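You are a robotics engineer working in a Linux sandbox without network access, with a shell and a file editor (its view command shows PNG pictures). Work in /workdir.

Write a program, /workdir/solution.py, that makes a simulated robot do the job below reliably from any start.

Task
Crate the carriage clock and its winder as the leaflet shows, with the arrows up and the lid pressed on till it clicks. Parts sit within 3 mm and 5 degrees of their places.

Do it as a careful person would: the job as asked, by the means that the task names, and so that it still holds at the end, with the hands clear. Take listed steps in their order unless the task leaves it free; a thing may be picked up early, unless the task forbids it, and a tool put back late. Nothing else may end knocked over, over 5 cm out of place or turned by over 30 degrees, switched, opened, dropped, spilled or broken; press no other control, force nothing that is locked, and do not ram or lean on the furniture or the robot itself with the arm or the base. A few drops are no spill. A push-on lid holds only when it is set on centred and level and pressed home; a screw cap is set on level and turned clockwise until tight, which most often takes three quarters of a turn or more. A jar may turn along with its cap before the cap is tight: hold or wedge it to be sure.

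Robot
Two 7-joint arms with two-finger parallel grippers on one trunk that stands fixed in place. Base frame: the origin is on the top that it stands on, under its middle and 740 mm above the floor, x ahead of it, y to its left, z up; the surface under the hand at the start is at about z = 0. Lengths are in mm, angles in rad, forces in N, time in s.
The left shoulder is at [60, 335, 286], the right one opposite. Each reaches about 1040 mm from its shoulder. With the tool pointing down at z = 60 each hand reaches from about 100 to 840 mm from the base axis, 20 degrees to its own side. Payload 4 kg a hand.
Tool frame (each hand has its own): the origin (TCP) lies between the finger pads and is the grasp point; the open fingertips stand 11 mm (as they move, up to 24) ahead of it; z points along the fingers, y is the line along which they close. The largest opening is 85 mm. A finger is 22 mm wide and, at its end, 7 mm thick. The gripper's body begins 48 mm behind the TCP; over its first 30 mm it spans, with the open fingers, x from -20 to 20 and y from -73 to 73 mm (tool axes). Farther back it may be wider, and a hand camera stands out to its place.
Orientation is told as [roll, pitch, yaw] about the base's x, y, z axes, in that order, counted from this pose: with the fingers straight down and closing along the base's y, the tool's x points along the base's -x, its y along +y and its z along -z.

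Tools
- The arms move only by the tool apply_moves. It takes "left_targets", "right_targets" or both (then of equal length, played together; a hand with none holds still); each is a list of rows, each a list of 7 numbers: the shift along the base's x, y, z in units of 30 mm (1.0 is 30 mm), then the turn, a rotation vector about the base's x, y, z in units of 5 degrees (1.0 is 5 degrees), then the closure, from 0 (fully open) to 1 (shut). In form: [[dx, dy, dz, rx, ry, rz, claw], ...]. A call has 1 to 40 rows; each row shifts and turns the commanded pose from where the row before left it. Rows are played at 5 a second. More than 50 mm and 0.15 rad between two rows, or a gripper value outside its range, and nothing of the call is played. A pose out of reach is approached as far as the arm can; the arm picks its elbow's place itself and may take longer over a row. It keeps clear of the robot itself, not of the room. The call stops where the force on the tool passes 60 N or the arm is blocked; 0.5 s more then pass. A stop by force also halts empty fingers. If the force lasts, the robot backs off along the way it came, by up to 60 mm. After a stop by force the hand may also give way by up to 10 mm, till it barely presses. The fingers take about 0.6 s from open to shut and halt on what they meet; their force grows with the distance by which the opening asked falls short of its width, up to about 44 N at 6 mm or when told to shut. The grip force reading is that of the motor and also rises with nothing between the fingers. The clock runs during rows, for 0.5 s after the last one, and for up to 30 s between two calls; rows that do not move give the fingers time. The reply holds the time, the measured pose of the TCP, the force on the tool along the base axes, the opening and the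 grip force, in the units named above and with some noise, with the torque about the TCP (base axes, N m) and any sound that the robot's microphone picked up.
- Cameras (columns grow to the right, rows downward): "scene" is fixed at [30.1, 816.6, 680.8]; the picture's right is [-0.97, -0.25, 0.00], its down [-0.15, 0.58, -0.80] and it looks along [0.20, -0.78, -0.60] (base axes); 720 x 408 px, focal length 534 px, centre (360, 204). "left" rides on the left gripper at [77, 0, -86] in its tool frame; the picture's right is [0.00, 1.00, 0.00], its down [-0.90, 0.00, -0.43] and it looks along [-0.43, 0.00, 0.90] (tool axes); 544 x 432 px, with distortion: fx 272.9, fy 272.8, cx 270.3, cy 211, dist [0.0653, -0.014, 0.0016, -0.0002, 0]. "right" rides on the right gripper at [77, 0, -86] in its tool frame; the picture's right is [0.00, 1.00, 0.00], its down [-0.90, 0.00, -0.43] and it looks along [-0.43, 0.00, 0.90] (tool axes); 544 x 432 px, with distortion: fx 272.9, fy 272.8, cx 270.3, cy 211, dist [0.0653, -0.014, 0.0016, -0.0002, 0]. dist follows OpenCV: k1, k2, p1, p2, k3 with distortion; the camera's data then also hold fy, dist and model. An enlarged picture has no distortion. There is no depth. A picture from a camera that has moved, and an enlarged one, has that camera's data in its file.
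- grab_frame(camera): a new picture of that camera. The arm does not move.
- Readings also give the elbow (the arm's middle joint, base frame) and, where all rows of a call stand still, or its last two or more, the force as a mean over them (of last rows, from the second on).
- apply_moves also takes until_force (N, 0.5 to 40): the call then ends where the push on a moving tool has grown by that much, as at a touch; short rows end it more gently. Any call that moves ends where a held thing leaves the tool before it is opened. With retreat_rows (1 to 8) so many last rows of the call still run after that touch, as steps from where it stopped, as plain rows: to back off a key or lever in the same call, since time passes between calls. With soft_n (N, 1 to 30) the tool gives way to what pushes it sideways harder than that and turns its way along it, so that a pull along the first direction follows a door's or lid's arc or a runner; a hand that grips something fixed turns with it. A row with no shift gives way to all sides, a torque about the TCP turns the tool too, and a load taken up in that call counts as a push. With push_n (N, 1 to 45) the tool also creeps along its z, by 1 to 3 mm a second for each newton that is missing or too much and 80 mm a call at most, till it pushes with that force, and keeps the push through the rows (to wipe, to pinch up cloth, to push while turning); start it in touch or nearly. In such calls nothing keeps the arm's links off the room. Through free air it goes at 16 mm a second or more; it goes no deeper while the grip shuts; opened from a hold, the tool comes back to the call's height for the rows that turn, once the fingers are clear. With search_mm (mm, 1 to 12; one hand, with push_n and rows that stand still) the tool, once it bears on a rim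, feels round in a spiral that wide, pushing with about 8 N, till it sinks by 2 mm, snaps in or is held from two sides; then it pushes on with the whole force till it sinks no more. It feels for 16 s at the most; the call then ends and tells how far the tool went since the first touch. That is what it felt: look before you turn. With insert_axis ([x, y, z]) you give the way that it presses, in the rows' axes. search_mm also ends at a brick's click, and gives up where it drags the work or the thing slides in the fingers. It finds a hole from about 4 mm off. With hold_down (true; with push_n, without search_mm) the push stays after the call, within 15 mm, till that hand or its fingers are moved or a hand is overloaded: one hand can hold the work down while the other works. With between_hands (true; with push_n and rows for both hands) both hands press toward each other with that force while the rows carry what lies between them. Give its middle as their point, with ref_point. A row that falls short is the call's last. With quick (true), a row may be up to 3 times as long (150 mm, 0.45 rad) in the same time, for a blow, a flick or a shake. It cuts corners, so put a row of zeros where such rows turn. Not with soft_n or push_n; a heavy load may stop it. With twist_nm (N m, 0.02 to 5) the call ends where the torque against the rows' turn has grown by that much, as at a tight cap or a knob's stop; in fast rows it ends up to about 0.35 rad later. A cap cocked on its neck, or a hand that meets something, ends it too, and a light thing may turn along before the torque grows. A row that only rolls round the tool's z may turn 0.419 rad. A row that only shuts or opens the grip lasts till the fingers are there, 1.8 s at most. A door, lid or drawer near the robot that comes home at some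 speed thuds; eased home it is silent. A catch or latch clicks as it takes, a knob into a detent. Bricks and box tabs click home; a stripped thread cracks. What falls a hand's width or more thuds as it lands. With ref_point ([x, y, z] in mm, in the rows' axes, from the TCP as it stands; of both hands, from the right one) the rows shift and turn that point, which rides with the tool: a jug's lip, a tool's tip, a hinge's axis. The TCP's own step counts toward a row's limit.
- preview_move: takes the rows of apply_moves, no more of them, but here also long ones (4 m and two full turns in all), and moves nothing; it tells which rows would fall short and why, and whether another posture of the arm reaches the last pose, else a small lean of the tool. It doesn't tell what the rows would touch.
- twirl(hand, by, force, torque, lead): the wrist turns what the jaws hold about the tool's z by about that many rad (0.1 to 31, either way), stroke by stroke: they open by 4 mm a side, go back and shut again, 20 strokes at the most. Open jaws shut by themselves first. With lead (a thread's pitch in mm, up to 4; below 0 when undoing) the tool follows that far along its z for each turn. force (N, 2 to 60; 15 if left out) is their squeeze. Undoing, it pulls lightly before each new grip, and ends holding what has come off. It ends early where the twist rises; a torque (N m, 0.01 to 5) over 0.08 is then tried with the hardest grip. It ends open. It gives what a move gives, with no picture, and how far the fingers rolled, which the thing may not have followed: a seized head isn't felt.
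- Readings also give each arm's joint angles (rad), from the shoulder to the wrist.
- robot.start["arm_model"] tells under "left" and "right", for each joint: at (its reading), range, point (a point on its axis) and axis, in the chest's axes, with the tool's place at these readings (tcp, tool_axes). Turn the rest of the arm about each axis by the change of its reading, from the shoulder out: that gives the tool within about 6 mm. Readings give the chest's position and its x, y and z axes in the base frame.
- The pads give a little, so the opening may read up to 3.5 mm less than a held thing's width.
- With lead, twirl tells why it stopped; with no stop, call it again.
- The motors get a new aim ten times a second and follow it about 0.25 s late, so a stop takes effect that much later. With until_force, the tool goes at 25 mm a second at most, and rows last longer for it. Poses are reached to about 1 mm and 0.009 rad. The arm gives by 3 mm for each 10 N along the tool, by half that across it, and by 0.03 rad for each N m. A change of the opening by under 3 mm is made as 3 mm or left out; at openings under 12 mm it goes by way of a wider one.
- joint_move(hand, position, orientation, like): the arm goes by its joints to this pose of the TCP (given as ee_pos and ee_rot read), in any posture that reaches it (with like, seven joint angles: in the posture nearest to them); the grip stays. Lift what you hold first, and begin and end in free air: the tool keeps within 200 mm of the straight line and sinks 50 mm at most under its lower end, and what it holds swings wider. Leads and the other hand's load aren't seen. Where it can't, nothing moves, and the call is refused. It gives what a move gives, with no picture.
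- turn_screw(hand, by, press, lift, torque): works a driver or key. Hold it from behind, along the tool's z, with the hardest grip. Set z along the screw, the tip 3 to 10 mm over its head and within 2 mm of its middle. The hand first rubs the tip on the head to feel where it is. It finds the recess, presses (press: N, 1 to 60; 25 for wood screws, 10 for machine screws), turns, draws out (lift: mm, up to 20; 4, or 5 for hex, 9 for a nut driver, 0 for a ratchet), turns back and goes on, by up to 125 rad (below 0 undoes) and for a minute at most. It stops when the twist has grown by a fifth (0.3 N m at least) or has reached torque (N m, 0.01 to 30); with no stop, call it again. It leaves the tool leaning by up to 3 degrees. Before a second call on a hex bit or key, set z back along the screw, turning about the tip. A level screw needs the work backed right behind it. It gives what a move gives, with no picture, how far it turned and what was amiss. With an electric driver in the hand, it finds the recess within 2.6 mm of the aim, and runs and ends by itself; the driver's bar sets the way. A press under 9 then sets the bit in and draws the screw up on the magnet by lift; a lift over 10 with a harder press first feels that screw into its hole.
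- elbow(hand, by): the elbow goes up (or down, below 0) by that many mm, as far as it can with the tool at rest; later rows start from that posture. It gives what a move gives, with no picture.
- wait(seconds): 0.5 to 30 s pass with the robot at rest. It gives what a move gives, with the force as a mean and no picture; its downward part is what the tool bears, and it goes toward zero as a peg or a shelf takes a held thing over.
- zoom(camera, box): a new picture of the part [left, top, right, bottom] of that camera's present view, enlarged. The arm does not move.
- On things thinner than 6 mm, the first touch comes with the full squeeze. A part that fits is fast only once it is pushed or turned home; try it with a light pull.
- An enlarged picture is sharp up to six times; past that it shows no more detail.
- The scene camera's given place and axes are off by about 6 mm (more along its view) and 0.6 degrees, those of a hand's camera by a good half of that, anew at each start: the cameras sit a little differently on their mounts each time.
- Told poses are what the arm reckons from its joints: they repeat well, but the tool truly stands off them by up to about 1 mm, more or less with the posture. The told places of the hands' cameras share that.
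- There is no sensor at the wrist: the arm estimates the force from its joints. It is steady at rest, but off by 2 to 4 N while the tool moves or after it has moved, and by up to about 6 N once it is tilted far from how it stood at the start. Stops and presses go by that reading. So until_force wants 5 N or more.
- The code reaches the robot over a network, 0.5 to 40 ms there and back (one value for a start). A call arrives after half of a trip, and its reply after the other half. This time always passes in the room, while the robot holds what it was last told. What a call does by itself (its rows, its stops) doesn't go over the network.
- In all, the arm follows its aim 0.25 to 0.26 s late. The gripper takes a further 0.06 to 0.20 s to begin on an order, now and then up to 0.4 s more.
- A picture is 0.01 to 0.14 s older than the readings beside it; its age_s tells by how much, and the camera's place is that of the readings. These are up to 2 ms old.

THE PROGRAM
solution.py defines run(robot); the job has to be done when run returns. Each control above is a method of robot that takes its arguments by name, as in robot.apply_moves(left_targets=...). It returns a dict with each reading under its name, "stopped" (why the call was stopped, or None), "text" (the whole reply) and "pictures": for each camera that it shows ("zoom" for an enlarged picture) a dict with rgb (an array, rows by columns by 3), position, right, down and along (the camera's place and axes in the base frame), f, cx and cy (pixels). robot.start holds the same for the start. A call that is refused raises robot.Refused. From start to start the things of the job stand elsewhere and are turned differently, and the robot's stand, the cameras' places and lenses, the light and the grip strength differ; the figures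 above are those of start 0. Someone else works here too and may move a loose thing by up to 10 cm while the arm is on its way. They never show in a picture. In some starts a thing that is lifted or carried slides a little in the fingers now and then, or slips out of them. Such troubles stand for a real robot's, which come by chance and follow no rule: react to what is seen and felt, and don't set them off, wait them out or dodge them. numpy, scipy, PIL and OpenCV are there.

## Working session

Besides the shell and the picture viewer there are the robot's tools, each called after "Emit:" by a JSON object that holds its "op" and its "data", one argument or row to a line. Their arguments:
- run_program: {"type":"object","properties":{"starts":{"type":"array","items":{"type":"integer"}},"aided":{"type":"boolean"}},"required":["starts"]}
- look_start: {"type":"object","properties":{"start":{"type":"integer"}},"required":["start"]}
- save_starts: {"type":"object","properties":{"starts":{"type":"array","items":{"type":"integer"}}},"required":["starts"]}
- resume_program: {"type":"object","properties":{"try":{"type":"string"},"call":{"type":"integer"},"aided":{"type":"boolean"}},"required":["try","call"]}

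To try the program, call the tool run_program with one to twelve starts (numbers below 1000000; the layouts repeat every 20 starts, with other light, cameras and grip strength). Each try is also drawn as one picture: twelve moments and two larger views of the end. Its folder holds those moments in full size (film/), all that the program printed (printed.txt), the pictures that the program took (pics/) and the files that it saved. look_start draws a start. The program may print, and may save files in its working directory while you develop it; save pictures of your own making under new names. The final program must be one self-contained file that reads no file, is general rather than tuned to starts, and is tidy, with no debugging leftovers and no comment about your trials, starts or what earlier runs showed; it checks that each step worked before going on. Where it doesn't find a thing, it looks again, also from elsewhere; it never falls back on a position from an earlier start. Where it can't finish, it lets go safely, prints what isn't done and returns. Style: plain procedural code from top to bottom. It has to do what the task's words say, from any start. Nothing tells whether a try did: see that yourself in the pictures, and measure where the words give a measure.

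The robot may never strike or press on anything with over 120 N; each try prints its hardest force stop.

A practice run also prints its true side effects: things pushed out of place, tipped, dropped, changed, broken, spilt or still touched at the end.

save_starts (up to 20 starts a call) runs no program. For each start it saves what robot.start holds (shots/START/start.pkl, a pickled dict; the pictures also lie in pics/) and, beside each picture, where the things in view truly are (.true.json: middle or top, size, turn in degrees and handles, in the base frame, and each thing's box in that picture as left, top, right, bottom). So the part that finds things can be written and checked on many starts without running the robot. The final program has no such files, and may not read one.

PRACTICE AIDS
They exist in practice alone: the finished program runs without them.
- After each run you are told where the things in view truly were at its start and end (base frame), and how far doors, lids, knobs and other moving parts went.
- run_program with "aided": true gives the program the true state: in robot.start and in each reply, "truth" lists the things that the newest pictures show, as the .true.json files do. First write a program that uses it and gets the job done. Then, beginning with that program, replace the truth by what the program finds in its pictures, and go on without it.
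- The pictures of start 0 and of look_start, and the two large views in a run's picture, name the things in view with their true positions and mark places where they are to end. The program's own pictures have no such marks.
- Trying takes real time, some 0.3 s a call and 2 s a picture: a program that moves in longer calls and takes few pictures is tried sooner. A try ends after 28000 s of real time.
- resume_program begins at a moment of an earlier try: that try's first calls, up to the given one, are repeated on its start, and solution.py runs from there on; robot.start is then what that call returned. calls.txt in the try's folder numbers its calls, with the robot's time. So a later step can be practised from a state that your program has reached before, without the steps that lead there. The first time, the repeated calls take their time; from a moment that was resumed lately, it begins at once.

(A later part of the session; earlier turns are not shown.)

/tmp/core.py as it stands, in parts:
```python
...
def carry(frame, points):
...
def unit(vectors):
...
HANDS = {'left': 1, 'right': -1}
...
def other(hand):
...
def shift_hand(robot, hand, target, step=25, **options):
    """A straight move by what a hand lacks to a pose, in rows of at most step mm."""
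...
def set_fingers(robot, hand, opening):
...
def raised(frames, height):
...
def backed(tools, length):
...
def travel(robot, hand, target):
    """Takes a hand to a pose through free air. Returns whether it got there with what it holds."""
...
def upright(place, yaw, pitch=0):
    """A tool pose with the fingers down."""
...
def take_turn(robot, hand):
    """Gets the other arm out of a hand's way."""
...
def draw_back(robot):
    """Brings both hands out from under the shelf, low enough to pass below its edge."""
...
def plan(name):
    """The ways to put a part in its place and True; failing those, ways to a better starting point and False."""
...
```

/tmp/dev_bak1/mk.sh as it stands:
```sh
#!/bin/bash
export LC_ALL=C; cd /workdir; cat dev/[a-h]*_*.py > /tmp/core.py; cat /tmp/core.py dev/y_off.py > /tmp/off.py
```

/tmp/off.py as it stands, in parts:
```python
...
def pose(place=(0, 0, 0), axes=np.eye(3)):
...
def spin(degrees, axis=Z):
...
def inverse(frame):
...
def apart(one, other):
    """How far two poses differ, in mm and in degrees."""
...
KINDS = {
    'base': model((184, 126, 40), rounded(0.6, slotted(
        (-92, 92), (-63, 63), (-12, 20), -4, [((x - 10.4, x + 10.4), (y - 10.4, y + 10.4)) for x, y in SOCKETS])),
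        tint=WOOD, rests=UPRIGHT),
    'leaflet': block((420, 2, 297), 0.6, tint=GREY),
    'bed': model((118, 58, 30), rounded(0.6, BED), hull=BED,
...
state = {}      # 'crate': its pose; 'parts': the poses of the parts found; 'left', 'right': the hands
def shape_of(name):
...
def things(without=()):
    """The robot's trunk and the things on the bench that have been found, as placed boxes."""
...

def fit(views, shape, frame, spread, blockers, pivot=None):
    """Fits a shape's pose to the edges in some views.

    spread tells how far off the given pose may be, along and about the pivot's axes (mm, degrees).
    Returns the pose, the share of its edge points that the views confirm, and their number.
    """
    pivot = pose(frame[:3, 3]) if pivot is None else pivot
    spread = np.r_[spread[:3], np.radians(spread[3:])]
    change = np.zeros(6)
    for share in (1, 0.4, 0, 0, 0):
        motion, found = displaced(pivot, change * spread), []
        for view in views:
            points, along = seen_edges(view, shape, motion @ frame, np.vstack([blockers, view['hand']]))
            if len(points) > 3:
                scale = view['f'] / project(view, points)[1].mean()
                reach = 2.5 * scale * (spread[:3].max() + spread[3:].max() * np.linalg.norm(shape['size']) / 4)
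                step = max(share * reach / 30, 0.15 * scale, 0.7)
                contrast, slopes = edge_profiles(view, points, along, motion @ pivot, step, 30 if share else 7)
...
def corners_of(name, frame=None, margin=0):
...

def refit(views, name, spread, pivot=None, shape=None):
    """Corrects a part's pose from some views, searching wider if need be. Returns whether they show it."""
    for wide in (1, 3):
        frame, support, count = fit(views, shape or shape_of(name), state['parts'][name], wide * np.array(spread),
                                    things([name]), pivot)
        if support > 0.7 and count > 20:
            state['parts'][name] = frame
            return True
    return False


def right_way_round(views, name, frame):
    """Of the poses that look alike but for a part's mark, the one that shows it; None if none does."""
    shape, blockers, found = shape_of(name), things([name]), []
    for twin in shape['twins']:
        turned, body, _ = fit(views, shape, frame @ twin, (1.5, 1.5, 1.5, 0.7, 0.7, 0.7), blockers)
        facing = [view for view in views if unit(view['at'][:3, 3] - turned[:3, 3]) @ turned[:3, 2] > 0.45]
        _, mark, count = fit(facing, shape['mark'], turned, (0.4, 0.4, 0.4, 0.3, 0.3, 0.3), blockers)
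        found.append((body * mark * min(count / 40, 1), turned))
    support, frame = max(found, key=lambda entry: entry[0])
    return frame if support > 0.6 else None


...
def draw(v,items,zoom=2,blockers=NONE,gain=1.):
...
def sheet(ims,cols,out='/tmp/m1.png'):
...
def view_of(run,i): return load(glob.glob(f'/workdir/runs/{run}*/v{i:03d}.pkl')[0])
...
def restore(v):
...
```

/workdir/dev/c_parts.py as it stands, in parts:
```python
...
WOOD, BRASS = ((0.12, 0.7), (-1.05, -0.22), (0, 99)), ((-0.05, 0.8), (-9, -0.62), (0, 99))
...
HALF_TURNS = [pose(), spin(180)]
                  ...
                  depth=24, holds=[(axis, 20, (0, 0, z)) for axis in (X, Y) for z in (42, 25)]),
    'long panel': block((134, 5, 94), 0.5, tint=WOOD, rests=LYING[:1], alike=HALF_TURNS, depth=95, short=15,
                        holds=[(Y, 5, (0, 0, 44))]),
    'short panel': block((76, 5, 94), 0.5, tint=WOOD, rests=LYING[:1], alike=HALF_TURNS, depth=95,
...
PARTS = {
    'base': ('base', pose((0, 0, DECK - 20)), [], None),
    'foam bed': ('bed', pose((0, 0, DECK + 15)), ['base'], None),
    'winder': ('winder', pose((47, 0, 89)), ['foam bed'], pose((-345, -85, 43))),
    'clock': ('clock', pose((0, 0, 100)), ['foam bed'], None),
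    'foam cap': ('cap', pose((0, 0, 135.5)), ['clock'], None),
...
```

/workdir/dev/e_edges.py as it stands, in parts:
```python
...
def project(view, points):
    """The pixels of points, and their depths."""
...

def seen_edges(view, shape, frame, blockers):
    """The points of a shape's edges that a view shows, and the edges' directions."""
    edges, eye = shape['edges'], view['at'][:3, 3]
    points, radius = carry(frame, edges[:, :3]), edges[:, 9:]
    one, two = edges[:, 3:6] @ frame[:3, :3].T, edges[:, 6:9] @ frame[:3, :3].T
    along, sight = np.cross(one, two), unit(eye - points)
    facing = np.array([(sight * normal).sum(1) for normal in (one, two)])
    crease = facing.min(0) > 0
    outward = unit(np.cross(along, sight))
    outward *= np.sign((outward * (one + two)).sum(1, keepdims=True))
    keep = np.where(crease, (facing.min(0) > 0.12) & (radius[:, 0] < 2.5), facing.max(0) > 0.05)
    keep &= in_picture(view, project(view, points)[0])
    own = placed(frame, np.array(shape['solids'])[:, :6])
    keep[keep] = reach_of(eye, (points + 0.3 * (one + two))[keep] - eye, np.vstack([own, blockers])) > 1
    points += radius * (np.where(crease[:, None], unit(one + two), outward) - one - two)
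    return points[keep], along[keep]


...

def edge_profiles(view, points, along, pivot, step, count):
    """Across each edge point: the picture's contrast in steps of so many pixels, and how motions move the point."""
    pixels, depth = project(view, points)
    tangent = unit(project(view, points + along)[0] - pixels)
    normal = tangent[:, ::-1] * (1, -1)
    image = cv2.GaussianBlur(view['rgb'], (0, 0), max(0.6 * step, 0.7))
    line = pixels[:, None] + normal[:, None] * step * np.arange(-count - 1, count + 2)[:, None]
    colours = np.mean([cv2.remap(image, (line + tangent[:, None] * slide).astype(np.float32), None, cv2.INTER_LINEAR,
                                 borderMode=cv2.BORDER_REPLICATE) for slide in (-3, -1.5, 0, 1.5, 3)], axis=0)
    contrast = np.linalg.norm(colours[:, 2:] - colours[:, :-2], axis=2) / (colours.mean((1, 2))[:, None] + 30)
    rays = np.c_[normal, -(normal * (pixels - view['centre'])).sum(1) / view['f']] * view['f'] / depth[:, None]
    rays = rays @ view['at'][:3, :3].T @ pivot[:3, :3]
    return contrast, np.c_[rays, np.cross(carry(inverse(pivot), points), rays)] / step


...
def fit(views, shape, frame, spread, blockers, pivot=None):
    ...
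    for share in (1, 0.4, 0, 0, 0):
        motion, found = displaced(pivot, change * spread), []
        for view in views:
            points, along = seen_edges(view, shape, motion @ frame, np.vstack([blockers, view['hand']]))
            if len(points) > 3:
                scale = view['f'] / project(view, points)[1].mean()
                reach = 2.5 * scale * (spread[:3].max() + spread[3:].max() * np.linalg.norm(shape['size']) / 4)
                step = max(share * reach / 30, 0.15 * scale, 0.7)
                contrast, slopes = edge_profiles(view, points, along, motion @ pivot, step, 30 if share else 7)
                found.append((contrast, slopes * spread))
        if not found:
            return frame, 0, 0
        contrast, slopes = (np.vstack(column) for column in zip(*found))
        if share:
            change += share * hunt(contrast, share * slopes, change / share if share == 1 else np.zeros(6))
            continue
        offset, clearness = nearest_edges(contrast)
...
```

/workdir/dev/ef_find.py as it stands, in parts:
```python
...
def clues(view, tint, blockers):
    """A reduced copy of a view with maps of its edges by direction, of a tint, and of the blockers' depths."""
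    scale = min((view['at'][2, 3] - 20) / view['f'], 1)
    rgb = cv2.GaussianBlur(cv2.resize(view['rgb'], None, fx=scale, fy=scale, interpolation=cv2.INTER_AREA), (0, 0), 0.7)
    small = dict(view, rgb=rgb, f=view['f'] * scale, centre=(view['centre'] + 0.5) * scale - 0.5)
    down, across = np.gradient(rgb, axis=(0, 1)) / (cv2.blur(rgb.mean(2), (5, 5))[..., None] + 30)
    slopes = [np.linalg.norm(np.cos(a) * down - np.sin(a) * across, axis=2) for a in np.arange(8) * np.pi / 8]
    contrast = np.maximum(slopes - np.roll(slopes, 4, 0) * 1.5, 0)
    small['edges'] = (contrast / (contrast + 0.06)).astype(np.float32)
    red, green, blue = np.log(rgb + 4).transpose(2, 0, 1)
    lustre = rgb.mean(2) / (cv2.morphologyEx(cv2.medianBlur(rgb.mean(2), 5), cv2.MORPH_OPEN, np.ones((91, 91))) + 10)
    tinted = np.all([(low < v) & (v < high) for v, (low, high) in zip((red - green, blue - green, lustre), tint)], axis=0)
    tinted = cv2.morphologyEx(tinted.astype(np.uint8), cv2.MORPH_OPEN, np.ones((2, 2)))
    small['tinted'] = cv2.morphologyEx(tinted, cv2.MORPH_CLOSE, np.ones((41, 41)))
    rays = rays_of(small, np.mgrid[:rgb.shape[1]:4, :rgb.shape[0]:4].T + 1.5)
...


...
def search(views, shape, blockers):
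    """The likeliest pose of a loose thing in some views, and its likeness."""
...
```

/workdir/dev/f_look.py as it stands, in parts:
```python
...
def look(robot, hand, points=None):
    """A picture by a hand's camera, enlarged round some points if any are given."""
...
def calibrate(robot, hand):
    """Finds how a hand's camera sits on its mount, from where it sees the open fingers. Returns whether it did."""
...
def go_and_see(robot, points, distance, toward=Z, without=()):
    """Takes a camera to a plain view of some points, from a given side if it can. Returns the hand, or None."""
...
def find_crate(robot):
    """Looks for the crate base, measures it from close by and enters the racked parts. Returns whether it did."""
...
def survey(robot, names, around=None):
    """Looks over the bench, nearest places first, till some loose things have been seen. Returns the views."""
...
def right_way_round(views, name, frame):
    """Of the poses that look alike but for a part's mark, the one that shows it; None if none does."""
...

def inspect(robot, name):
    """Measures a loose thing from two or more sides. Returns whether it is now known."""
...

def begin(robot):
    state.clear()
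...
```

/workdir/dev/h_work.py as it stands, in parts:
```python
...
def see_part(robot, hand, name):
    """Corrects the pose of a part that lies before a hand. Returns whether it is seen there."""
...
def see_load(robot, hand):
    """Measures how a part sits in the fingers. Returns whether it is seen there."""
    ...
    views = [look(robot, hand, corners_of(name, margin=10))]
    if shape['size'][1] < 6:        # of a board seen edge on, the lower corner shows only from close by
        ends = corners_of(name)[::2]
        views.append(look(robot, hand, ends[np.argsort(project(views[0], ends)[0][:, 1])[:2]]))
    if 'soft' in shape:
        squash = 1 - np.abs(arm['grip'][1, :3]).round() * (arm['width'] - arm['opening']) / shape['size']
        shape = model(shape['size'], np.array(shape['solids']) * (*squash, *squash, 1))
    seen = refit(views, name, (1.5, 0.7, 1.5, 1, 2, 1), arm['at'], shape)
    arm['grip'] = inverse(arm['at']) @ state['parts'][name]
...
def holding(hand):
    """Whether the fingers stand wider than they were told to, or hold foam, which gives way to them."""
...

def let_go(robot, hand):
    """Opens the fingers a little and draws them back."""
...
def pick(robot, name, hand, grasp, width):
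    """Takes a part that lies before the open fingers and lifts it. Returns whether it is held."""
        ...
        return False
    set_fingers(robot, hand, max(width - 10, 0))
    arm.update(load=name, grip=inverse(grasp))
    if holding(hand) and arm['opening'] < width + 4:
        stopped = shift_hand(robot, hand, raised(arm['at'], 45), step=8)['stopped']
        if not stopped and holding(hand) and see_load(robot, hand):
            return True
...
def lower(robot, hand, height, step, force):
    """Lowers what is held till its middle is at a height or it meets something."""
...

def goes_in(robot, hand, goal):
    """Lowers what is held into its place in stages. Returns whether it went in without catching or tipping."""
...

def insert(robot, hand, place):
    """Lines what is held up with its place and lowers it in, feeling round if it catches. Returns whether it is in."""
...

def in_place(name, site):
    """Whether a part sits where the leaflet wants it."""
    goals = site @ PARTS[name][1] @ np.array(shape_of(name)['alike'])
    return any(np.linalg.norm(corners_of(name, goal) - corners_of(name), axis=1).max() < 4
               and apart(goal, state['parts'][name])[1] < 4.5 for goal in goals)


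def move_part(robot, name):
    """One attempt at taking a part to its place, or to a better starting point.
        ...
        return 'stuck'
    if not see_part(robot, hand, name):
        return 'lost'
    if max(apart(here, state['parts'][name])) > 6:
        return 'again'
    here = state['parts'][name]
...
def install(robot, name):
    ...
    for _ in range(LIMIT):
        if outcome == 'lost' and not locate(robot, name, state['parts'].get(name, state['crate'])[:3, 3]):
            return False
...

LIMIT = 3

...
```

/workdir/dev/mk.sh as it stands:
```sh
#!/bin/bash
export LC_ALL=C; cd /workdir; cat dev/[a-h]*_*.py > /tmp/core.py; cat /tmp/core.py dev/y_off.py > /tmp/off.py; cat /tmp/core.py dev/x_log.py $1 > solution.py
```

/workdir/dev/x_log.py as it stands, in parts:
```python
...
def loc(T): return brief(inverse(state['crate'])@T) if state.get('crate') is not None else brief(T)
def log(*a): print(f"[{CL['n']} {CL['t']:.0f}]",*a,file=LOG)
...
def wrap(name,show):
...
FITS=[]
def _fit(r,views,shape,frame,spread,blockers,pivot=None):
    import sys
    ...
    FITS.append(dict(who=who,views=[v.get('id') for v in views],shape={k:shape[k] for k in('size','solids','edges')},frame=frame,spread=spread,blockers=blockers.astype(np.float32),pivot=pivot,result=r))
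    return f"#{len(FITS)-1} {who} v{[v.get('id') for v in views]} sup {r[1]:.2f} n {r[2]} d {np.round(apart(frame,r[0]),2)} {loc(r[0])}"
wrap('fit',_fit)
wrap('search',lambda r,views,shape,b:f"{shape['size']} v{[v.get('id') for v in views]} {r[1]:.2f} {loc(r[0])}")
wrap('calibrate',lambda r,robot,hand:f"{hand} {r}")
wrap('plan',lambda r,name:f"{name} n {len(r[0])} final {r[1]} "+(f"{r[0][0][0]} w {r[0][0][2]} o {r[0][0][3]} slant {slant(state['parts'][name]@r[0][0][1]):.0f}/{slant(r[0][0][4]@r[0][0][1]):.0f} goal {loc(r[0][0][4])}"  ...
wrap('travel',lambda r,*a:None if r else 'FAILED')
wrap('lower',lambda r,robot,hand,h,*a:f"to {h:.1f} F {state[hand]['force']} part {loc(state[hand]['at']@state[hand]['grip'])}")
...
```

Emit:
{"op": "resume_program", "data": {
  "try": "025_start40",
  "call": 392,
  "aided": true
}}

```text
start 40: the program ran to its end; ended at 555 s after 86 calls; force stops 0; side effects: crate side1 is still touched; picture: runs/027_start40/film.png
truly, at the start (base frame, mm): foam bed middle [290.0, 240.0, 29.0], turned -90.0 degrees; carriage clock middle [430.0, 413.0, 50.0], turned 91.0 degrees; clock winder middle [200.0, 375.0, 43.0], turned -90.0 degrees; foam cap middle [152.0, 8.0, 26.0], turned 36.0 degrees; corner post middle [385.0, 200.0, 78.0], turned -90.0 degrees; corner post middle [385.0, 265.0, 78.0], turned -90.0 degrees; corner post middle [385.0, 330.0, 78.0], turned -90.0 degrees; corner post middle [385.0, 395.0, 78.0], turned -90.0 degrees; long panel middle [400.0, -180.0, 61.0], turned -90.0 degrees; short panel middle [400.0, -325.0, 61.0], turned -90.0 degrees; long panel middle [345.0, -180.0, 61.0], turned -90.0 degrees; short panel middle [345.0, -325.0, 61.0], turned -90.0 degrees; crate lid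 middle [225.0, -333.0, 31.0], turned -139.0 degrees; crate leaflet middle [561.0, 32.0, 133.0], turned -92.0 degrees; crate base middle [285.0, 30.0, 37.0], turned -90.0 degrees; crate job board middle [285.0, 30.0, 15.0], turned -90.0 degrees
truly, at the end (base frame, mm): foam bed middle [286.0, 30.0, 69.0], turned -90.0 degrees; carriage clock middle [286.0, 30.0, 100.0], turned -89.0 degrees; clock winder middle [286.0, -17.0, 89.0], turned -91.0 degrees; foam cap middle [286.0, 31.0, 135.0], turned 91.0 degrees; corner post middle [328.0, -42.0, 90.0], turned -90.0 degrees; corner post middle [328.0, 102.0, 90.0], turned -90.0 degrees; corner post middle [242.0, -42.0, 90.0], turned -90.0 degrees; corner post middle [242.0, 102.0, 90.0], turned -180.0 degrees; long panel middle [400.0, -180.0, 61.0], turned -90.0 degrees; short panel middle [400.0, -325.0, 61.0], turned -90.0 degrees; long panel middle [328.0, 27.0, 206.0], turned -91.0 degrees; short panel middle [345.0, -325.0, 61.0], turned -90.0 degrees; crate lid middle [225.0, -333.0, 31.0], turned -139.0 degrees; crate base middle [285.0, 30.0, 37.0], turned -90.0 degrees; crate job board middle [285.0, 30.0, 15.0], turned -90.0 degrees; orange t-shirt middle [271.0, -571.0, 32.0], its own corners (two of the hem, then the upper outer ends) [[186.0, -585.0, 2.0], [263.0, -567.0, 1.0], [319.0, -669.0, 1.0], [214.0, -497.0, 1.0]], the middle of its top edge [361.0, -599.0, 2.0], 20% lying open
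 t 555
```

```bash
cd /workdir; dev/lg 027 . 100 | cut -c1-140
```

```text
[4 0] fit #0 see_load v[1, 2] sup 0.99 n 94 d [0.07 0.06] [-0.77 42.87 211.61 0.2 -0.07 0.09] 
[4 0] watch options 0 []
[4 0] watch None
[7 0] CASE hover [3, 4, 5]
[7 0] fit #1 both v[5] sup 0.00 n 0 d [0 0.] [-0.77 42.87 211.61 0.2 -0.07 0.09] 
[7 0] fit #2 both v[5] sup 0.00 n 0 d [0 0.] [-0.77 42.87 211.61 0.2 -0.07 0.09] 
[15 517] CASE ('above', (2, 0)) [6, 7, 8]
[15 517] fit #3 both v[8] sup 0.00 n 0 d [0 0.] [1.48 41.26 198.82 -0.2 0.27 0.09] 
[15 517] fit #4 both v[8] sup 0.00 n 0 d [0 0.] [1.48 41.26 198.82 -0.2 0.27 0.09] 
[16 519] lower to 190.0 F [0.9 -0.9 1.1] part [1.38 41.67 190.22 -0.09 0.27 0.09] 
[19 519] CASE ('down', (2, 0)) [9, 10, 11]
[19 519] fit #5 both v[11] sup 0.00 n 0 d [0 0.] [1.38 41.67 190.22 -0.09 0.27 0.09] 
[19 519] fit #6 both v[11] sup 0.00 n 0 d [0 0.] [1.38 41.67 190.22 -0.09 0.27 0.09] 
[23 520] CASE ('up', (2, 0)) [12, 13, 14]
[23 520] fit #7 both v[14] sup 0.00 n 0 d [0 0.] [1.68 41.78 206.52 -0.09 0.27 0.09] 
[23 520] fit #8 both v[14] sup 0.00 n 0 d [0 0.] [1.68 41.78 206.52 -0.09 0.27 0.09] 
[31 526] CASE ('above', (-2, 0)) [15, 16, 17]
[31 526] fit #9 both v[17] sup 0.00 n 0 d [0 0.] [-2.17 42.76 198.31 0.2 -0.07 0.09] 
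[31 526] fit #10 both v[17] sup 0.00 n 0 d [0 0.] [-2.17 42.76 198.31 0.2 -0.07 0.09] 
[32 528] lower to 190.0 F [0.7 0 1.2] part [-2.87 42.06 191.21 0.2 -0.07 0.09] 
[35 528] CASE ('down', (-2, 0)) [18, 19, 20]
[35 528] fit #11 both v[20] sup 0.00 n 0 d [0 0.] [-2.87 42.06 191.21 0.2 -0.07 0.09] 
[35 528] fit #12 both v[20] sup 0.00 n 0 d [0 0.] [-2.87 42.06 191.21 0.2 -0.07 0.09] 
[39 529] CASE ('up', (-2, 0)) [21, 22, 23]
[39 529] fit #13 both v[23] sup 0.00 n 0 d [0 0.] [-2.67 42.26 206.91 0.2 -0.07 0.09] 
[39 529] fit #14 both v[23] sup 0.00 n 0 d [0 0.] [-2.67 42.26 206.91 0.2 -0.07 0.09] 
[46 534] CASE ('above', (0, 1.5)) [24, 25, 26]
[46 534] fit #15 both v[26] sup 0.00 n 0 d [0 0.] [-0.57 44.17 198.61 0.2 -0.07 0.09] 
[46 534] fit #16 both v[26] sup 0.00 n 0 d [0 0.] [-0.57 44.17 198.61 0.2 -0.07 0.09] 
[47 536] lower to 190.0 F [0.8 0 1.6] part [-0.87 43.67 189.81 0.2 -0.07 0.09] 
[50 536] CASE ('down', (0, 1.5)) [27, 28, 29]
[50 536] fit #17 both v[29] sup 0.00 n 0 d [0 0.] [-0.87 43.67 189.81 0.2 -0.07 0.09] 
[50 536] fit #18 both v[29] sup 0.00 n 0 d [0 0.] [-0.87 43.67 189.81 0.2 -0.07 0.09] 
[54 537] CASE ('up', (0, 1.5)) [30, 31, 32]
[54 537] fit #19 both v[32] sup 0.00 n 0 d [0 0.] [-0.36 43.88 206.41 0.31 -0.18 0.08] 
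[54 537] fit #20 both v[32] sup 0.00 n 0 d [0 0.] [-0.36 43.88 206.41 0.31 -0.18 0.08] 
[62 542] CASE ('above', (0, -1.5)) [33, 34, 35]
[62 542] fit #21 both v[35] sup 0.00 n 0 d [0 0.] [-0.88 40.36 198.62 -0.2 0.33 0.09] 
[62 542] fit #22 both v[35] sup 0.00 n 0 d [0 0.] [-0.88 40.36 198.62 -0.2 0.33 0.09] 
[63 545] lower to 190.0 F [0.6 0.3 0.3] part [-0.38 41.07 190.22 -0.09 0.33 0.09] 
[66 545] CASE ('down', (0, -1.5)) [36, 37, 38]
[66 545] fit #23 both v[38] sup 0.00 n 0 d [0 0.] [-0.38 41.07 190.22 -0.09 0.33 0.09] 
[66 545] fit #24 both v[38] sup 0.00 n 0 d [0 0.] [-0.38 41.07 190.22 -0.09 0.33 0.09] 
[70 546] CASE ('up', (0, -1.5)) [39, 40, 41]
[70 546] fit #25 both v[41] sup 0.00 n 0 d [0 0.] [-0.66 40.77 206.92 -0.09 0.22 0.09] 
[70 546] fit #26 both v[41] sup 0.00 n 0 d [0 0.] [-0.66 40.77 206.92 -0.09 0.22 0.09] 
[78 551] CASE ('above', (3, 0)) [42, 43, 44]
[78 551] fit #27 both v[44] sup 0.00 n 0 d [0 0.] [2.98 42.23 198.82 -0.14 0.27 -0.48] 
[78 551] fit #28 both v[44] sup 0.00 n 0 d [0 0.] [2.98 42.23 198.82 -0.14 0.27 -0.48] 
[79 554] lower to 190.0 F [1.7 -1.2 0.1] part [3.12 42.77 190.32 -0.2 0.33 -0.43] 
[82 554] CASE ('down', (3, 0)) [45, 46, 47]
[82 554] fit #29 both v[47] sup 0.00 n 0 d [0 0.] [3.12 42.77 190.32 -0.2 0.33 -0.43] 
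[82 554] fit #30 both v[47] sup 0.00 n 0 d [0 0.] [3.12 42.77 190.32 -0.2 0.33 -0.43] 
[86 555] CASE ('up', (3, 0)) [48, 49, 50]
[86 555] fit #31 both v[50] sup 0.00 n 0 d [0 0.] [2.73 42.48 206.12 -0.09 0.22 -0.48] 
[86 555] fit #32 both v[50] sup 0.00 n 0 d [0 0.] [2.73 42.48 206.12 -0.09 0.22 -0.48] 
```

```bash
cd /workdir; cat > /tmp/t5.py <<'E'
exec(open('/tmp/off.py').read())
ims=[]
for i in (7,10,16,19,25,28,34,37,43,46,49):
    v=view_of('027',i); restore(v)
    ims.append(cv2.resize(draw(v,[(KINDS['long panel'],state['parts']['far panel'],(255,0,255))],1),None,fx=.7,fy=.7,interpolation=cv2.INTER_AREA))
sheet(ims,4)
E
python /tmp/t5.py
```

```text
(no output)
```

View /tmp/m1.png

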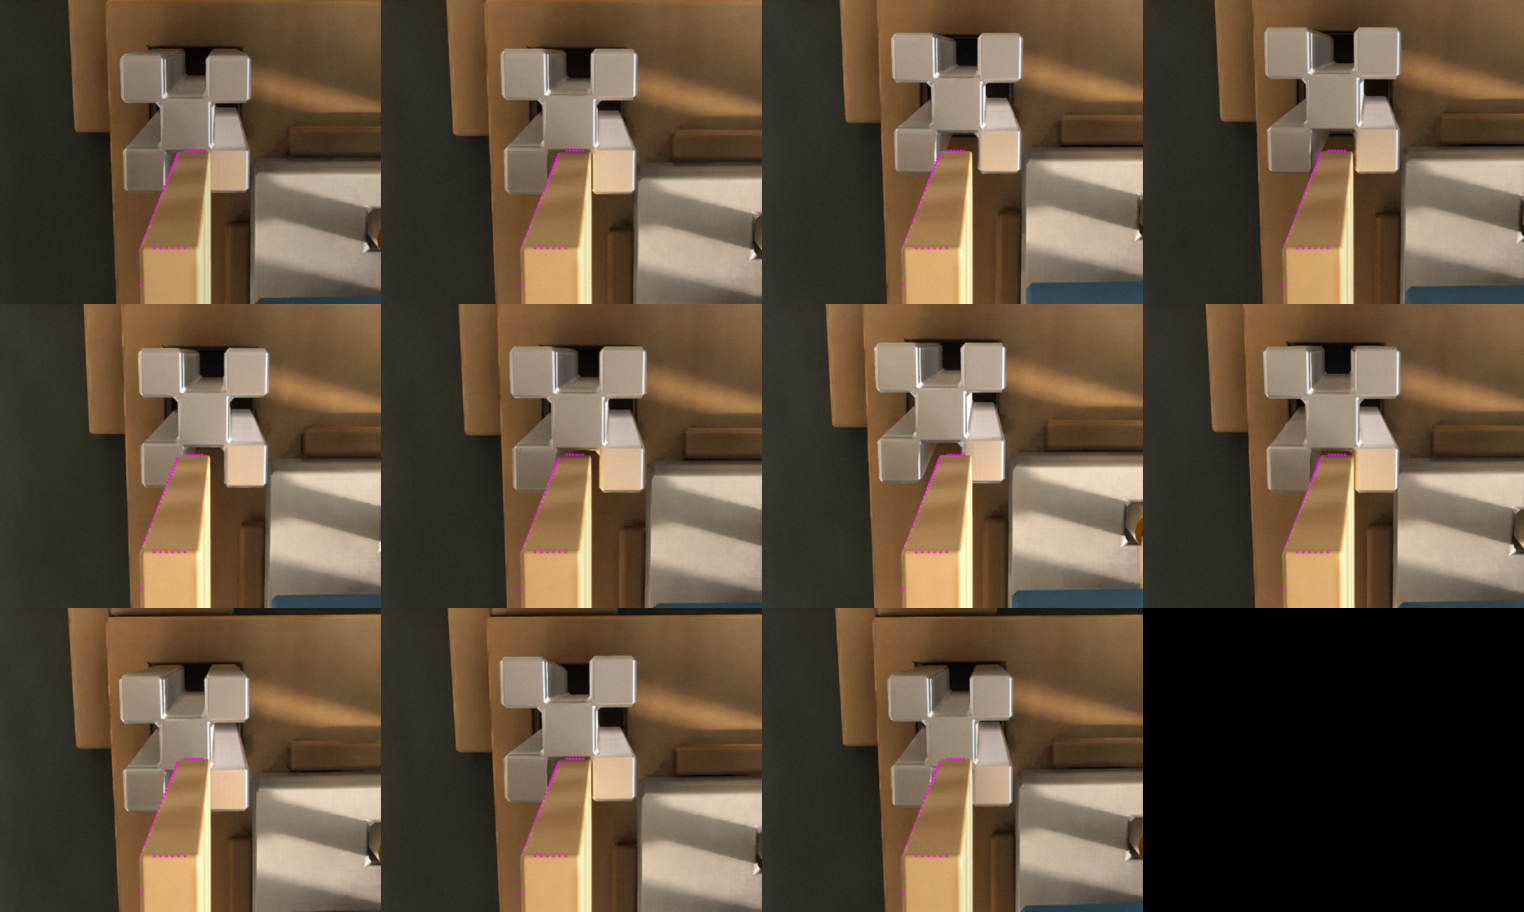

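```bash
cd /workdir; python - <<'E'
import re
p='dev/e_edges.py'; s=open(p).read()
s=s.replace('''def fit(views, shape, frame, spread, blockers, pivot=None):
    """Fits a shape's pose to the edges in some views.

    spread tells how far off the given pose may be, along and about the pivot's axes (mm, degrees).
''','''def fit(views, shape, frame, spread, blockers, pivot=None, roam=True):
    """Fits a shape's pose to the edges in some views; unless it may roam, to the nearest edges.

    spread tells how far off the given pose may be, along and about the pivot's axes (mm, degrees).
''').replace("for share in (1, 0.4, 0, 0, 0):","for share in (1, 0.4) * roam + (0, 0, 0):")
open(p,'w').write(s)
p='dev/f_look.py'; s=open(p).read()
a=s.index("def refit"); b=s.index("def right_way_round")
s=s[:a]+'''def refit(views, name, spread, pivot=None, shape=None):
    """Corrects a part's pose from some views, searching wider if need be. Returns whether they show it."""
    best, start = 0.68, state['parts'][name]
    for wide, roam, doubt in ((1, False, 0), (1, True, 0.02), (2, True, 0.04), (3.5, True, 0.06)):
        if best < 0.98 - 2 * doubt:
            frame, support, count = fit(views, shape or shape_of(name), start, wide * np.array(spread), things([name]), pivot, roam)
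            if support - doubt > best and count > 20:
                best, state['parts'][name] = support - doubt, frame
    return best > 0.68


'''+s[b:]
open(p,'w').write(s)
p='dev/x_log.py'; s=open(p).read()
s=s.replace("def _fit(r,views,shape,frame,spread,blockers,pivot=None):","def _fit(r,views,shape,frame,spread,blockers,pivot=None,roam=True):")
s=s.replace("""    return f"#{len(FITS)-1} {who} v""","""    if sys._getframe(2).f_code.co_name=='refit': CL['tries']=CL.get('tries',[])+[(len(FITS)-1,round(float(r[1]),2),r[2],r[0])]; CL['who']=who; CL['from']=frame; return None
    return f"#{len(FITS)-1} {who} v""")
s=s.replace("wrap('fit',_fit)","""wrap('fit',_fit)
def _refit(r,views,name,*a):
    T=CL.pop('tries'); P=state['parts'][name]; k=[t for t in T if t[3] is P] or T
    return f"#{k[0][0]} {CL['who']} v{[v.get('id') for v in views]} {'' if r else 'UNSEEN '}sup {[t[1] for t in T]} n {k[0][2]} d {np.round(apart(CL['from'],P),1)} {loc(P).round(1)}"
wrap('refit',_refit)""")
open(p,'w').write(s)
E
bash dev/mk.sh; cat > /tmp/t6.py <<'E'
exec(open('/tmp/off.py').read())
rng=np.random.default_rng(1)
def cases():
    g=None
    for run,first,ids in (('025_start42',(223,224),(225,227,229,233,237,243)),('027',(1,2),(6,9,15,24,36,45))):
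        v=view_of(run,first[0]); restore(v); h=v['who']; name=state[h]['load']
        refit([view_of(run,i) for i in first],name,(1.5,.7,1.5,1,2,1),state[h]['at']); g=inverse(state[h]['at'])@state['parts'][name]
        for i in ids: yield run,i,h,name,g
for run,i,h,name,g in cases():
    V=[view_of(run,i),view_of(run,i+1)]; out=[]
    for k,(dx,dz,dp) in enumerate([(0,0,0),(0,4,0),(0,7,0),(3,3,0),(-3,2,0),(0,3,3),(0,3,-3),(2,4,5),(0,0,-6)]):
        restore(V[0]); at=state[h]['at']; T=at@g
        state['parts']=dict(state['parts']); state['parts'][name]=at@inverse(pose((dx,0,dz))@spin(dp,Y))@g
        ok=refit(V,name,(1.5,.7,1.5,1,2,1),at)
        e=np.abs(corners_of(name)-corners_of(name,T))[::2].max()
        out.append(f"{e:4.1f}{' ' if ok else '!'}")
    print(run,i,' '.join(out))
E
time python /tmp/t6.py
```

```text
025_start42 225  1.0   4.6   7.9   3.5   2.7   6.5   3.0  11.5  11.4!
025_start42 227  0.7   5.2   6.6   3.5   6.1   3.8  10.9  10.6  15.4 
025_start42 229  1.1   4.1  14.0   2.8   2.0   7.3   2.8  12.6  10.7 
025_start42 233  1.5   4.2   6.3   3.6   2.4   7.8   2.3  12.9  17.8 
025_start42 237  1.1   3.5   6.3   2.8   3.1   8.3   2.9  13.2  12.1!
025_start42 243  0.6   3.1   5.9   1.0   2.5   3.3   2.3   7.9   0.8 
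027 6  0.3   3.0   6.9   2.9   0.4   5.2  10.8  11.0  11.7 
027 9  0.2   4.9   6.8   3.0   6.2   4.2   6.0  11.0  15.8 
027 15  0.3   4.0   7.1   3.9   0.3   5.2   3.9  10.9   9.8 
027 24  0.3   4.0   7.1   1.9   1.9   4.8   2.0   5.0   7.6 
027 36  0.2   4.1   7.1   1.5   3.3   1.5   1.5  11.0  12.5 
027 45  0.2   4.1   6.8   3.0   4.0   2.3   6.0  11.0  14.5 
real	0m4.800s
user	0m9.336s
sys	0m0.040s
```

```bash
cd /workdir; cat > /tmp/t6.py <<'E'
exec(open('/tmp/off.py').read())
def cases():
    for run,first,ids in (('025_start42',(223,224),(225,227,229,233,237,243)),('027',(1,2),(6,9,15,24,36,45))):
        v=view_of(run,first[0]); restore(v); h=v['who']; name=state[h]['load']
        refit([view_of(run,i) for i in first],name,(1.5,.7,1.5,1,2,1),state[h]['at']); g=inverse(state[h]['at'])@state['parts'][name]
        for i in ids: yield run,i,h,name,g,[view_of(run,i),view_of(run,i+1)]
C=list(cases()); K=KINDS['long panel']; E0=K['edges']
def trial(spread,show=False):
  R=[]
  for run,i,h,name,g,V in C:
    out=[]
    for k,(dx,dz,dp) in enumerate([(0,0,0),(0,4,0),(0,7,0),(3,3,0),(-3,2,0),(0,3,3),(0,3,-3),(2,4,5),(0,0,-6)]):
        restore(V[0]); at=state[h]['at']; T=at@g
        state['parts']=dict(state['parts']); state['parts'][name]=at@inverse(pose((dx,0,dz))@spin(dp,Y))@g
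        ok=refit(V,name,spread,at)
        out.append(np.abs(corners_of(name)-corners_of(name,T))[::2].max())
    R.append(out)
  R=np.array(R); print(spread,'good',(R<2).sum(0),'max0',R[:,0].max().round(1))
  if show: print(R.round(1))
short=np.abs(np.cross(E0[:,3:6],E0[:,6:9])[:,1])>.5
for rep,thin in ((1,1),(4,1),(4,3)):
    K['edges']=np.vstack([E0[short]]*rep+[E0[~short][::thin]]); print(rep,thin)
    for sp in ((1.5,.7,1.5,1,2,1),(1.5,.15,2.5,.15,2,.15),(2.5,.15,4,.15,3,.15)): trial(sp)
E
time python /tmp/t6.py
```

```text
1 1
(1.5, 0.7, 1.5, 1, 2, 1) good [12  0  0  3  4  1  2  0  1] max0 1.5
(1.5, 0.15, 2.5, 0.15, 2, 0.15) good [10  6  1  8  8  5  8  3  2] max0 2.3
(2.5, 0.15, 4, 0.15, 3, 0.15) good [ 8 10  4 10  8  5  7  2  3] max0 8.4
4 1
(1.5, 0.7, 1.5, 1, 2, 1) good [11  0  0  3  4  1  2  0  3] max0 3.0
(1.5, 0.15, 2.5, 0.15, 2, 0.15) good [11  3  1  8 10  5  8  3  5] max0 2.1
(2.5, 0.15, 4, 0.15, 3, 0.15) good [10 10  6  7  9  7  4  2  5] max0 3.4
4 3
(1.5, 0.7, 1.5, 1, 2, 1) good [10  0  0  2  4  1  0  0  3] max0 3.8
(1.5, 0.15, 2.5, 0.15, 2, 0.15) good [10  3  0  5  9  6  2  6  5] max0 9.1
(2.5, 0.15, 4, 0.15, 3, 0.15) good [10  6  1  5  5  3  4  2  5] max0 3.5
real	0m41.582s
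user	1m22.068s
sys	0m0.172s
```

```bash
cd /workdir; cp dev/e_edges.py /tmp/e_edges.bak; python - <<'E'
p='dev/e_edges.py'; s=open(p).read()
s=s.replace('''    outward = unit(np.cross(along, sight))
    outward *= np.sign((outward * (one + two)).sum(1, keepdims=True))
''','''    along *= np.sign((np.cross(along, sight) * (one + two)).sum(1, keepdims=True))
    outward = unit(np.cross(along, sight))
''').replace("and the edges' directions.","and the edges' directions, with the shape on their left.")
s=s.replace("def edge_profiles(view, points, along, pivot, step, count):","def edge_profiles(view, points, along, pivot, step, count, tint):")
s=s.replace('''    rays = np.c_[normal,''','''    if tint:
        contrast *= 0.2 + 0.8 * cv2.blur(has_tint(colours[:, 2:], tint[:2]).astype(np.float32), (3, 1), anchor=(0, 0))
    rays = np.c_[normal,''')
s=s.replace("30 if share else 7)","30 if share else 7,\n                                                 shape['tint'] if 'bare' in shape else None)")
s=s.replace('''def seen_edges''','''def has_tint(colours, tint, *lustre):
    red, green, blue = np.moveaxis(np.log(colours + 4), -1, 0)
    return np.all([(low < v) & (v < high) for v, (low, high) in zip((red - green, blue - green, *lustre), tint)], axis=0)


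def seen_edges''')
open(p,'w').write(s)
E
bash dev/mk.sh; sed -i 's/^short=/K["bare"]=True\nshort=/; s/((1,1),(4,1),(4,3))/((1,1),(3,1))/' /tmp/t6.py; python /tmp/t6.py
```

```text
1 1
(1.5, 0.7, 1.5, 1, 2, 1) good [12  0  1  4  3  0  3  0  2] max0 1.6
(1.5, 0.15, 2.5, 0.15, 2, 0.15) good [11  8  3 10 10  5  7  4  8] max0 2.4
(2.5, 0.15, 4, 0.15, 3, 0.15) good [ 8  9  7 10 10  5  7  3  8] max0 3.9
3 1
(1.5, 0.7, 1.5, 1, 2, 1) good [12  0  0  2  4  1  4  0  4] max0 1.6
(1.5, 0.15, 2.5, 0.15, 2, 0.15) good [11  8  2  9 11  6  8  4  9] max0 2.2
(2.5, 0.15, 4, 0.15, 3, 0.15) good [ 8 10  7  9 10  7  7  3  7] max0 4.6
```

```bash
cd /workdir; python - <<'E'
s=open('/tmp/t6.py').read()
s=s.replace("out.append(np.abs(corners_of(name)-corners_of(name,T))[::2].max())","out.append(np.abs(corners_of(name)-corners_of(name,T))[::2].max(0))")
s=s.replace("R=np.array(R); print(spread,'good',(R<2).sum(0),'max0',R[:,0].max().round(1))","R=np.array(R); print(spread,'x good',(R[...,1]<1.5).sum(0),'z good',(R[...,2]<2.5).sum(0))")
s=s.replace("if show: print(R.round(1))","if show: print('\\n'.join(' '.join(f'{e[1]:4.1f}/{e[2]:3.1f}' for e in r) for r in R))")
s=s[:s.index('K["bare"]')]+"K['bare']=True\ntrial((2,.15,3.5,.15,2.5,.15),True)\ndel K['bare']\ntrial((2,.15,3.5,.15,2.5,.15))\n"
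open('/tmp/t6.py','w').write(s)
E
python /tmp/t6.py
```

```text
(2, 0.15, 3.5, 0.15, 2.5, 0.15) x good [12 12 10 11 12  6  8  5  9] z good [ 9 11  5 10 11  6  8  5  7]
 0.0/2.7  0.2/1.8  0.0/2.4  0.1/2.7  0.9/1.0  7.4/5.4  2.0/5.5 12.4/6.7  0.1/4.3
 0.3/1.3  0.1/2.4  0.1/5.1  1.7/3.7  1.2/0.8  4.3/3.7  1.5/2.6 10.0/6.4 15.7/8.4
 0.1/2.7  0.3/1.8  0.4/3.6  0.4/1.3  0.3/0.3  7.6/5.5  0.2/1.2 12.6/6.9  0.9/8.9
 1.3/3.3  0.9/0.9  1.5/0.6  0.1/1.9  0.9/3.1  7.1/4.2 17.6/12.1 12.6/8.5 17.3/14.3
 0.5/1.2  0.5/1.2  0.1/1.0  1.4/0.8  1.5/1.7  4.8/5.8  0.7/2.0 13.5/8.5  2.1/7.2
 0.7/1.4  1.0/2.5  2.1/5.0  0.8/2.1  0.7/0.9  7.8/7.3  0.9/2.4 12.0/11.6  0.6/1.3
 0.2/0.3  0.2/0.3  0.4/2.9  0.2/0.3  0.2/0.3  1.4/2.1  0.2/0.3  0.2/0.3  0.2/0.3
 0.4/0.5  0.6/0.8  0.7/0.9  0.5/0.6  0.6/0.8  0.4/0.5  0.7/0.9  8.6/6.5  0.8/1.0
 0.0/0.0  0.0/0.1  0.2/3.3  0.0/0.0  0.0/0.1  0.0/0.1  2.8/3.5  0.0/0.0  0.0/0.0
 0.0/0.0  0.0/0.1  0.2/3.7  0.0/0.0  0.0/0.1  0.0/0.1  1.3/1.7  0.0/0.0  1.3/1.6
 0.1/0.2  0.1/0.1  0.1/2.7  1.1/1.3  1.1/1.4  1.1/1.3  1.1/1.4  1.1/1.3  1.1/1.3
 0.5/0.6  0.7/0.8  0.8/1.0  0.6/0.7  0.6/0.8  0.2/0.3  0.8/1.0  0.3/0.4  0.8/1.0
(2, 0.15, 3.5, 0.15, 2.5, 0.15) x good [11 10 11  9  9  6  8  2  5] z good [9 9 4 9 9 5 7 2 3]
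```

```bash
cd /workdir; python - <<'E'
p='dev/e_edges.py'; s=open(p).read()
s=s.replace("30 if share else 7,\n                                                 shape['tint'] if 'bare' in shape else None)","30 if share else 7, shape.get('tint'))")
s=s.replace("    if tint:\n        contrast *= 0.2 + 0.8 * cv2.blur(has_tint(colours[:, 2:], tint[:2]).astype(np.float32), (3, 1), anchor=(0, 0))",
"    if tint is WOOD:        # its edges are faint against the crate, so those of other colours are played down\n        contrast *= 0.2 + 0.8 * cv2.blur(has_tint(colours[:, 2:], tint).astype(np.float32), (3, 1), anchor=(0, 0))")
open(p,'w').write(s)
p='dev/ef_find.py'; s=open(p).read()
s=s.replace("    red, green, blue = np.log(rgb + 4).transpose(2, 0, 1)\n","")
s=s.replace("""    tinted = np.all([(low < v) & (v < high) for v, (low, high) in zip((red - green, blue - green, lustre), tint)], axis=0)
    tinted = cv2.morphologyEx(tinted.astype(np.uint8), cv2.MORPH_OPEN, np.ones((2, 2)))""","""    tinted = cv2.morphologyEx(has_tint(rgb, tint, lustre).astype(np.uint8), cv2.MORPH_OPEN, np.ones((2, 2)))""")
open(p,'w').write(s)
p='dev/f_look.py'; s=open(p).read()
a=s.index("def refit"); b=s.index("def right_way_round")
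s=s[:a]+'''def refit(views, name, spread, pivot=None, shape=None):
    """Corrects a part's pose from some views, by a long way only on better evidence. Returns whether they show it."""
    best, start = 0.68, state['parts'][name]
    for wide, doubt in ((0, 0), (1, 0.02), (2, 0.04), (3.5, 0.06)):
        if best < 0.98 - 2 * doubt:
            frame, support, count = fit(views, shape or shape_of(name), start, wide * np.array(spread) if wide else [0.6] * 6,
                                        things([name]), pivot, roam=wide > 0)
            if support - doubt > best and count > 20:
                best, state['parts'][name] = support - doubt, frame
    return best > 0.68


'''+s[b:]
a=s.index("def inspect"); b=s.index("def begin")
s=s[:a]+'''def inspect(robot, name, loose):
    """Measures a part from two or more sides: a loose one wherever it lies in view, else close to its last pose.

    Returns whether it is now known.
    """
    shape, frame, views = shape_of(name), state['parts'][name], []
    level = unit(frame[:3, :3].T[np.argsort(np.abs(frame[2, :3]) - 0.2 * np.array([1, 0, 2]))[:2]] * (1, 1, 0))
    for side in (level[0], -level[0], level[1], -level[1]) if loose else (level[1], level[0] - level[1], -level[0] - level[1]):
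        hand = go_and_see(robot, corners_of(name)[1::2], 150 + max(shape['size']), unit(Z + 0.7 * side), [name])
        if hand:
            views.append(look(robot, hand, corners_of(name, margin=25)))
        if len(views) > 1 and not loose:
            return refit(views, name, (3, 3, 4, 3, 3, 3))
        if len(views) > 1:
            frame, score = search(views, shape, things([name]))
            if score < 0.25:
                return False
            frame = right_way_round(views, name, frame) if 'mark' in shape else frame
            if frame is not None:
                state['parts'][name] = frame
                return True
    return False


def locate(robot, name, loose):
    """Finds a part afresh, beginning where it was. Returns whether it did."""
    if not loose and inspect(robot, name, False):
        return True
    around = state['parts'].get(name, state['crate'])[:3, 3]
    for _ in range(3):
        if name in state['parts'] and inspect(robot, name, True):
            return True
        survey(robot, [name], around)
    return False


'''+s[b:]
open(p,'w').write(s)
E
python - <<'E'
p='/workdir/dev/h_work.py'; s=open(p).read()
s=s.replace('''    if shape['size'][1] < 6:        # of a board seen edge on, the lower corner shows only from close by
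        ends = corners_of(name)[::2]
        views.append(look(robot, hand, ends[np.argsort(project(views[0], ends)[0][:, 1])[:2]]))
''','''    spread = (1.5, 0.7, 2.5, 1, 2, 1)
    if 'thin' in shape:     # it is seen edge on, and its lower corner shows only from close by
        ends, spread = corners_of(name)[::2], (2, 0.2, 3.5, 0.2, 2.5, 0.2)
        views.append(look(robot, hand, ends[np.argsort(project(views[0], ends)[0][:, 1])[:2]]))
''').replace("seen = refit(views, name, (1.5, 0.7, 1.5, 1, 2, 1), arm['at'], shape)","seen = refit(views, name, spread, arm['at'], shape)")
s=s.replace('''def let_go(robot, hand):''','''def squeeze(robot, hand, name):
    """Shuts the fingers on a part: firmly, but lightly on foam."""
    set_fingers(robot, hand, max(state[hand]['width'] - (4.5 if 'soft' in shape_of(name) else 10), 0))


def let_go(robot, hand):''')
s=s.replace("    set_fingers(robot, hand, max(width - 10, 0))\n","    squeeze(robot, hand, name)\n")
s=s.replace('''        stopped = shift_hand(robot, hand, raised(arm['at'], 45), step=8)['stopped']
        if not stopped and holding(hand) and see_load(robot, hand):''','''        shift_hand(robot, hand, raised(tool, 45), step=8)
        if holding(hand) and see_load(robot, hand):''')
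a=s.index("def goes_in"); b=s.index("def insert")
s=s[:a]+'''def sinks_to(robot, hand, goal, height, slack):
    """Lowers what is held to a height over its place. Returns whether it is seen there, not caught or tipped."""
    name = state[hand]['load']
    lower(robot, hand, goal[2, 3] + height, 1, 8)
    return see_load(robot, hand) and (corners_of(name) - corners_of(name, goal))[::2, 2].max() < height + slack


def drops_on(robot, hand, goal):
    """Loosens the fingers round the cap, which is too narrow while it is squeezed. Returns whether it then drops home."""
    arm, name = state[hand], state[hand]['load']
    lower(robot, hand, goal[2, 3] + shape_of(name)['depth'] - 1.5, 1, 8)
    set_fingers(robot, hand, arm['width'] + 4)
    robot.wait(seconds=0.5)
    grip, state['parts'][name] = arm['grip'], goal
    if see_part(robot, hand, name) and state['parts'][name][2, 3] < goal[2, 3] + 3:
        arm['grip'] = inverse(arm['at']) @ state['parts'][name]
        return True
    state['parts'][name] = arm['at'] @ grip
    see_part(robot, hand, name)
    caught = state['parts'][name]
    squeeze(robot, hand, name)
    state['parts'][name] = caught
    return False


def goes_in(robot, hand, goal):
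    """Lowers what is held into its place in stages. Returns whether it went in."""
    name = state[hand]['load']
    depth, short = shape_of(name)['depth'], shape_of(name).get('short', 0)
    if name == 'foam cap':
        return drops_on(robot, hand, goal)
    if not all(sinks_to(robot, hand, goal, depth - way, 2 + (way - 6) / 4 + depth / 30) for way in (6, 12) if way <= depth):
        return False
    if depth > 12:
        lower(robot, hand, goal[2, 3] + short, 3, 14)
    return state['parts'][name][2, 3] < goal[2, 3] + short + 4 + depth / 30


'''+s[b:]
a=s.index("def in_place"); b=s.index("def move_part")
s=s[:a]+'''def in_place(name, site):
    """Whether a part sits where the leaflet wants it."""
    goals = site @ PARTS[name][1] @ np.array(shape_of(name)['alike'])
    shift = state['parts'][name][:3, 3] - goals[0, :3, 3]
    return np.linalg.norm(shift) < 3 and shift[2] < 2 and min(apart(goal, state['parts'][name])[1] for goal in goals) < 4.5


'''+s[b:]
s=s.replace('''    if not see_part(robot, hand, name):
        return 'lost'
    return 'placed' if in_place(name, site) else 'again'
''','''    if 'thin' not in shape and see_part(robot, hand, name) and in_place(name, site):
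        return 'placed'
    if not inspect(robot, name, False):
        return 'lost'
    return 'placed' if in_place(name, site) else 'again'
''')
s=s.replace("not locate(robot, name, state['parts'].get(name, state['crate'])[:3, 3])","not locate(robot, name, PARTS[name][3] is None)")
s=s.replace("LIMIT = 3","LIMIT = 4")
open(p,'w').write(s)
p='/workdir/dev/c_parts.py'; s=open(p).read()
s=s.replace("depth=95, short=15,\n","depth=95, thin=True, short=15,\n").replace("alike=HALF_TURNS, depth=95,\n","alike=HALF_TURNS, depth=95, thin=True,\n")
open(p,'w').write(s)
E
cat > /tmp/e1.py <<'E'
def _run(robot):
    begin(robot); draw_back(robot)
    for hand in HANDS: calibrate(robot, hand)
    find_crate(robot); name='lid'
    survey(robot,[name]); locate(robot,name,True)
    options,final=plan(name); hand,grasp,width,opening,goal=options[0]
    take_turn(robot,hand); set_fingers(robot,hand,opening); travel(robot,hand,backed(state['parts'][name]@grasp,55)); see_part(robot,hand,name)
    pick(robot,name,hand,grasp,width)
    L=state[hand]; o=other(hand); s=HANDS[hand]
    for yaw in (0,180):
        if travel(robot,hand,upright((250,60*s,230),yaw)): break
    shift_hand(robot,hand,pose((250,30*s,230))@spin(-112*s,X)@pose(axes=L['at'][:3,:3]))
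    mid=state['parts'][name][:3,3]
    def T(ry,pitch):
        tool=upright((0,0,0),ry,pitch); cam=tool@state[o]['mount']
        tool[:3,3]=mid-230*cam[:3,:3]@unit(np.array([0,-0.3,1]))-cam[:3,3]
        return tool
    ry=270 if o=='right' else 90
    travel(robot,o,pose((0,-120*s,0))@T(ry,0))
    for pitch in (0,25,50):
        shift_hand(robot,o,T(ry,pitch))
        v=look(robot,o,corners_of(name,margin=8)); log('view',v['id'],pitch,carry(inverse(state['parts'][name]),v['at'][:3,3]))
E
bash dev/mk.sh /tmp/e1.py
```

```text
(no output)
```

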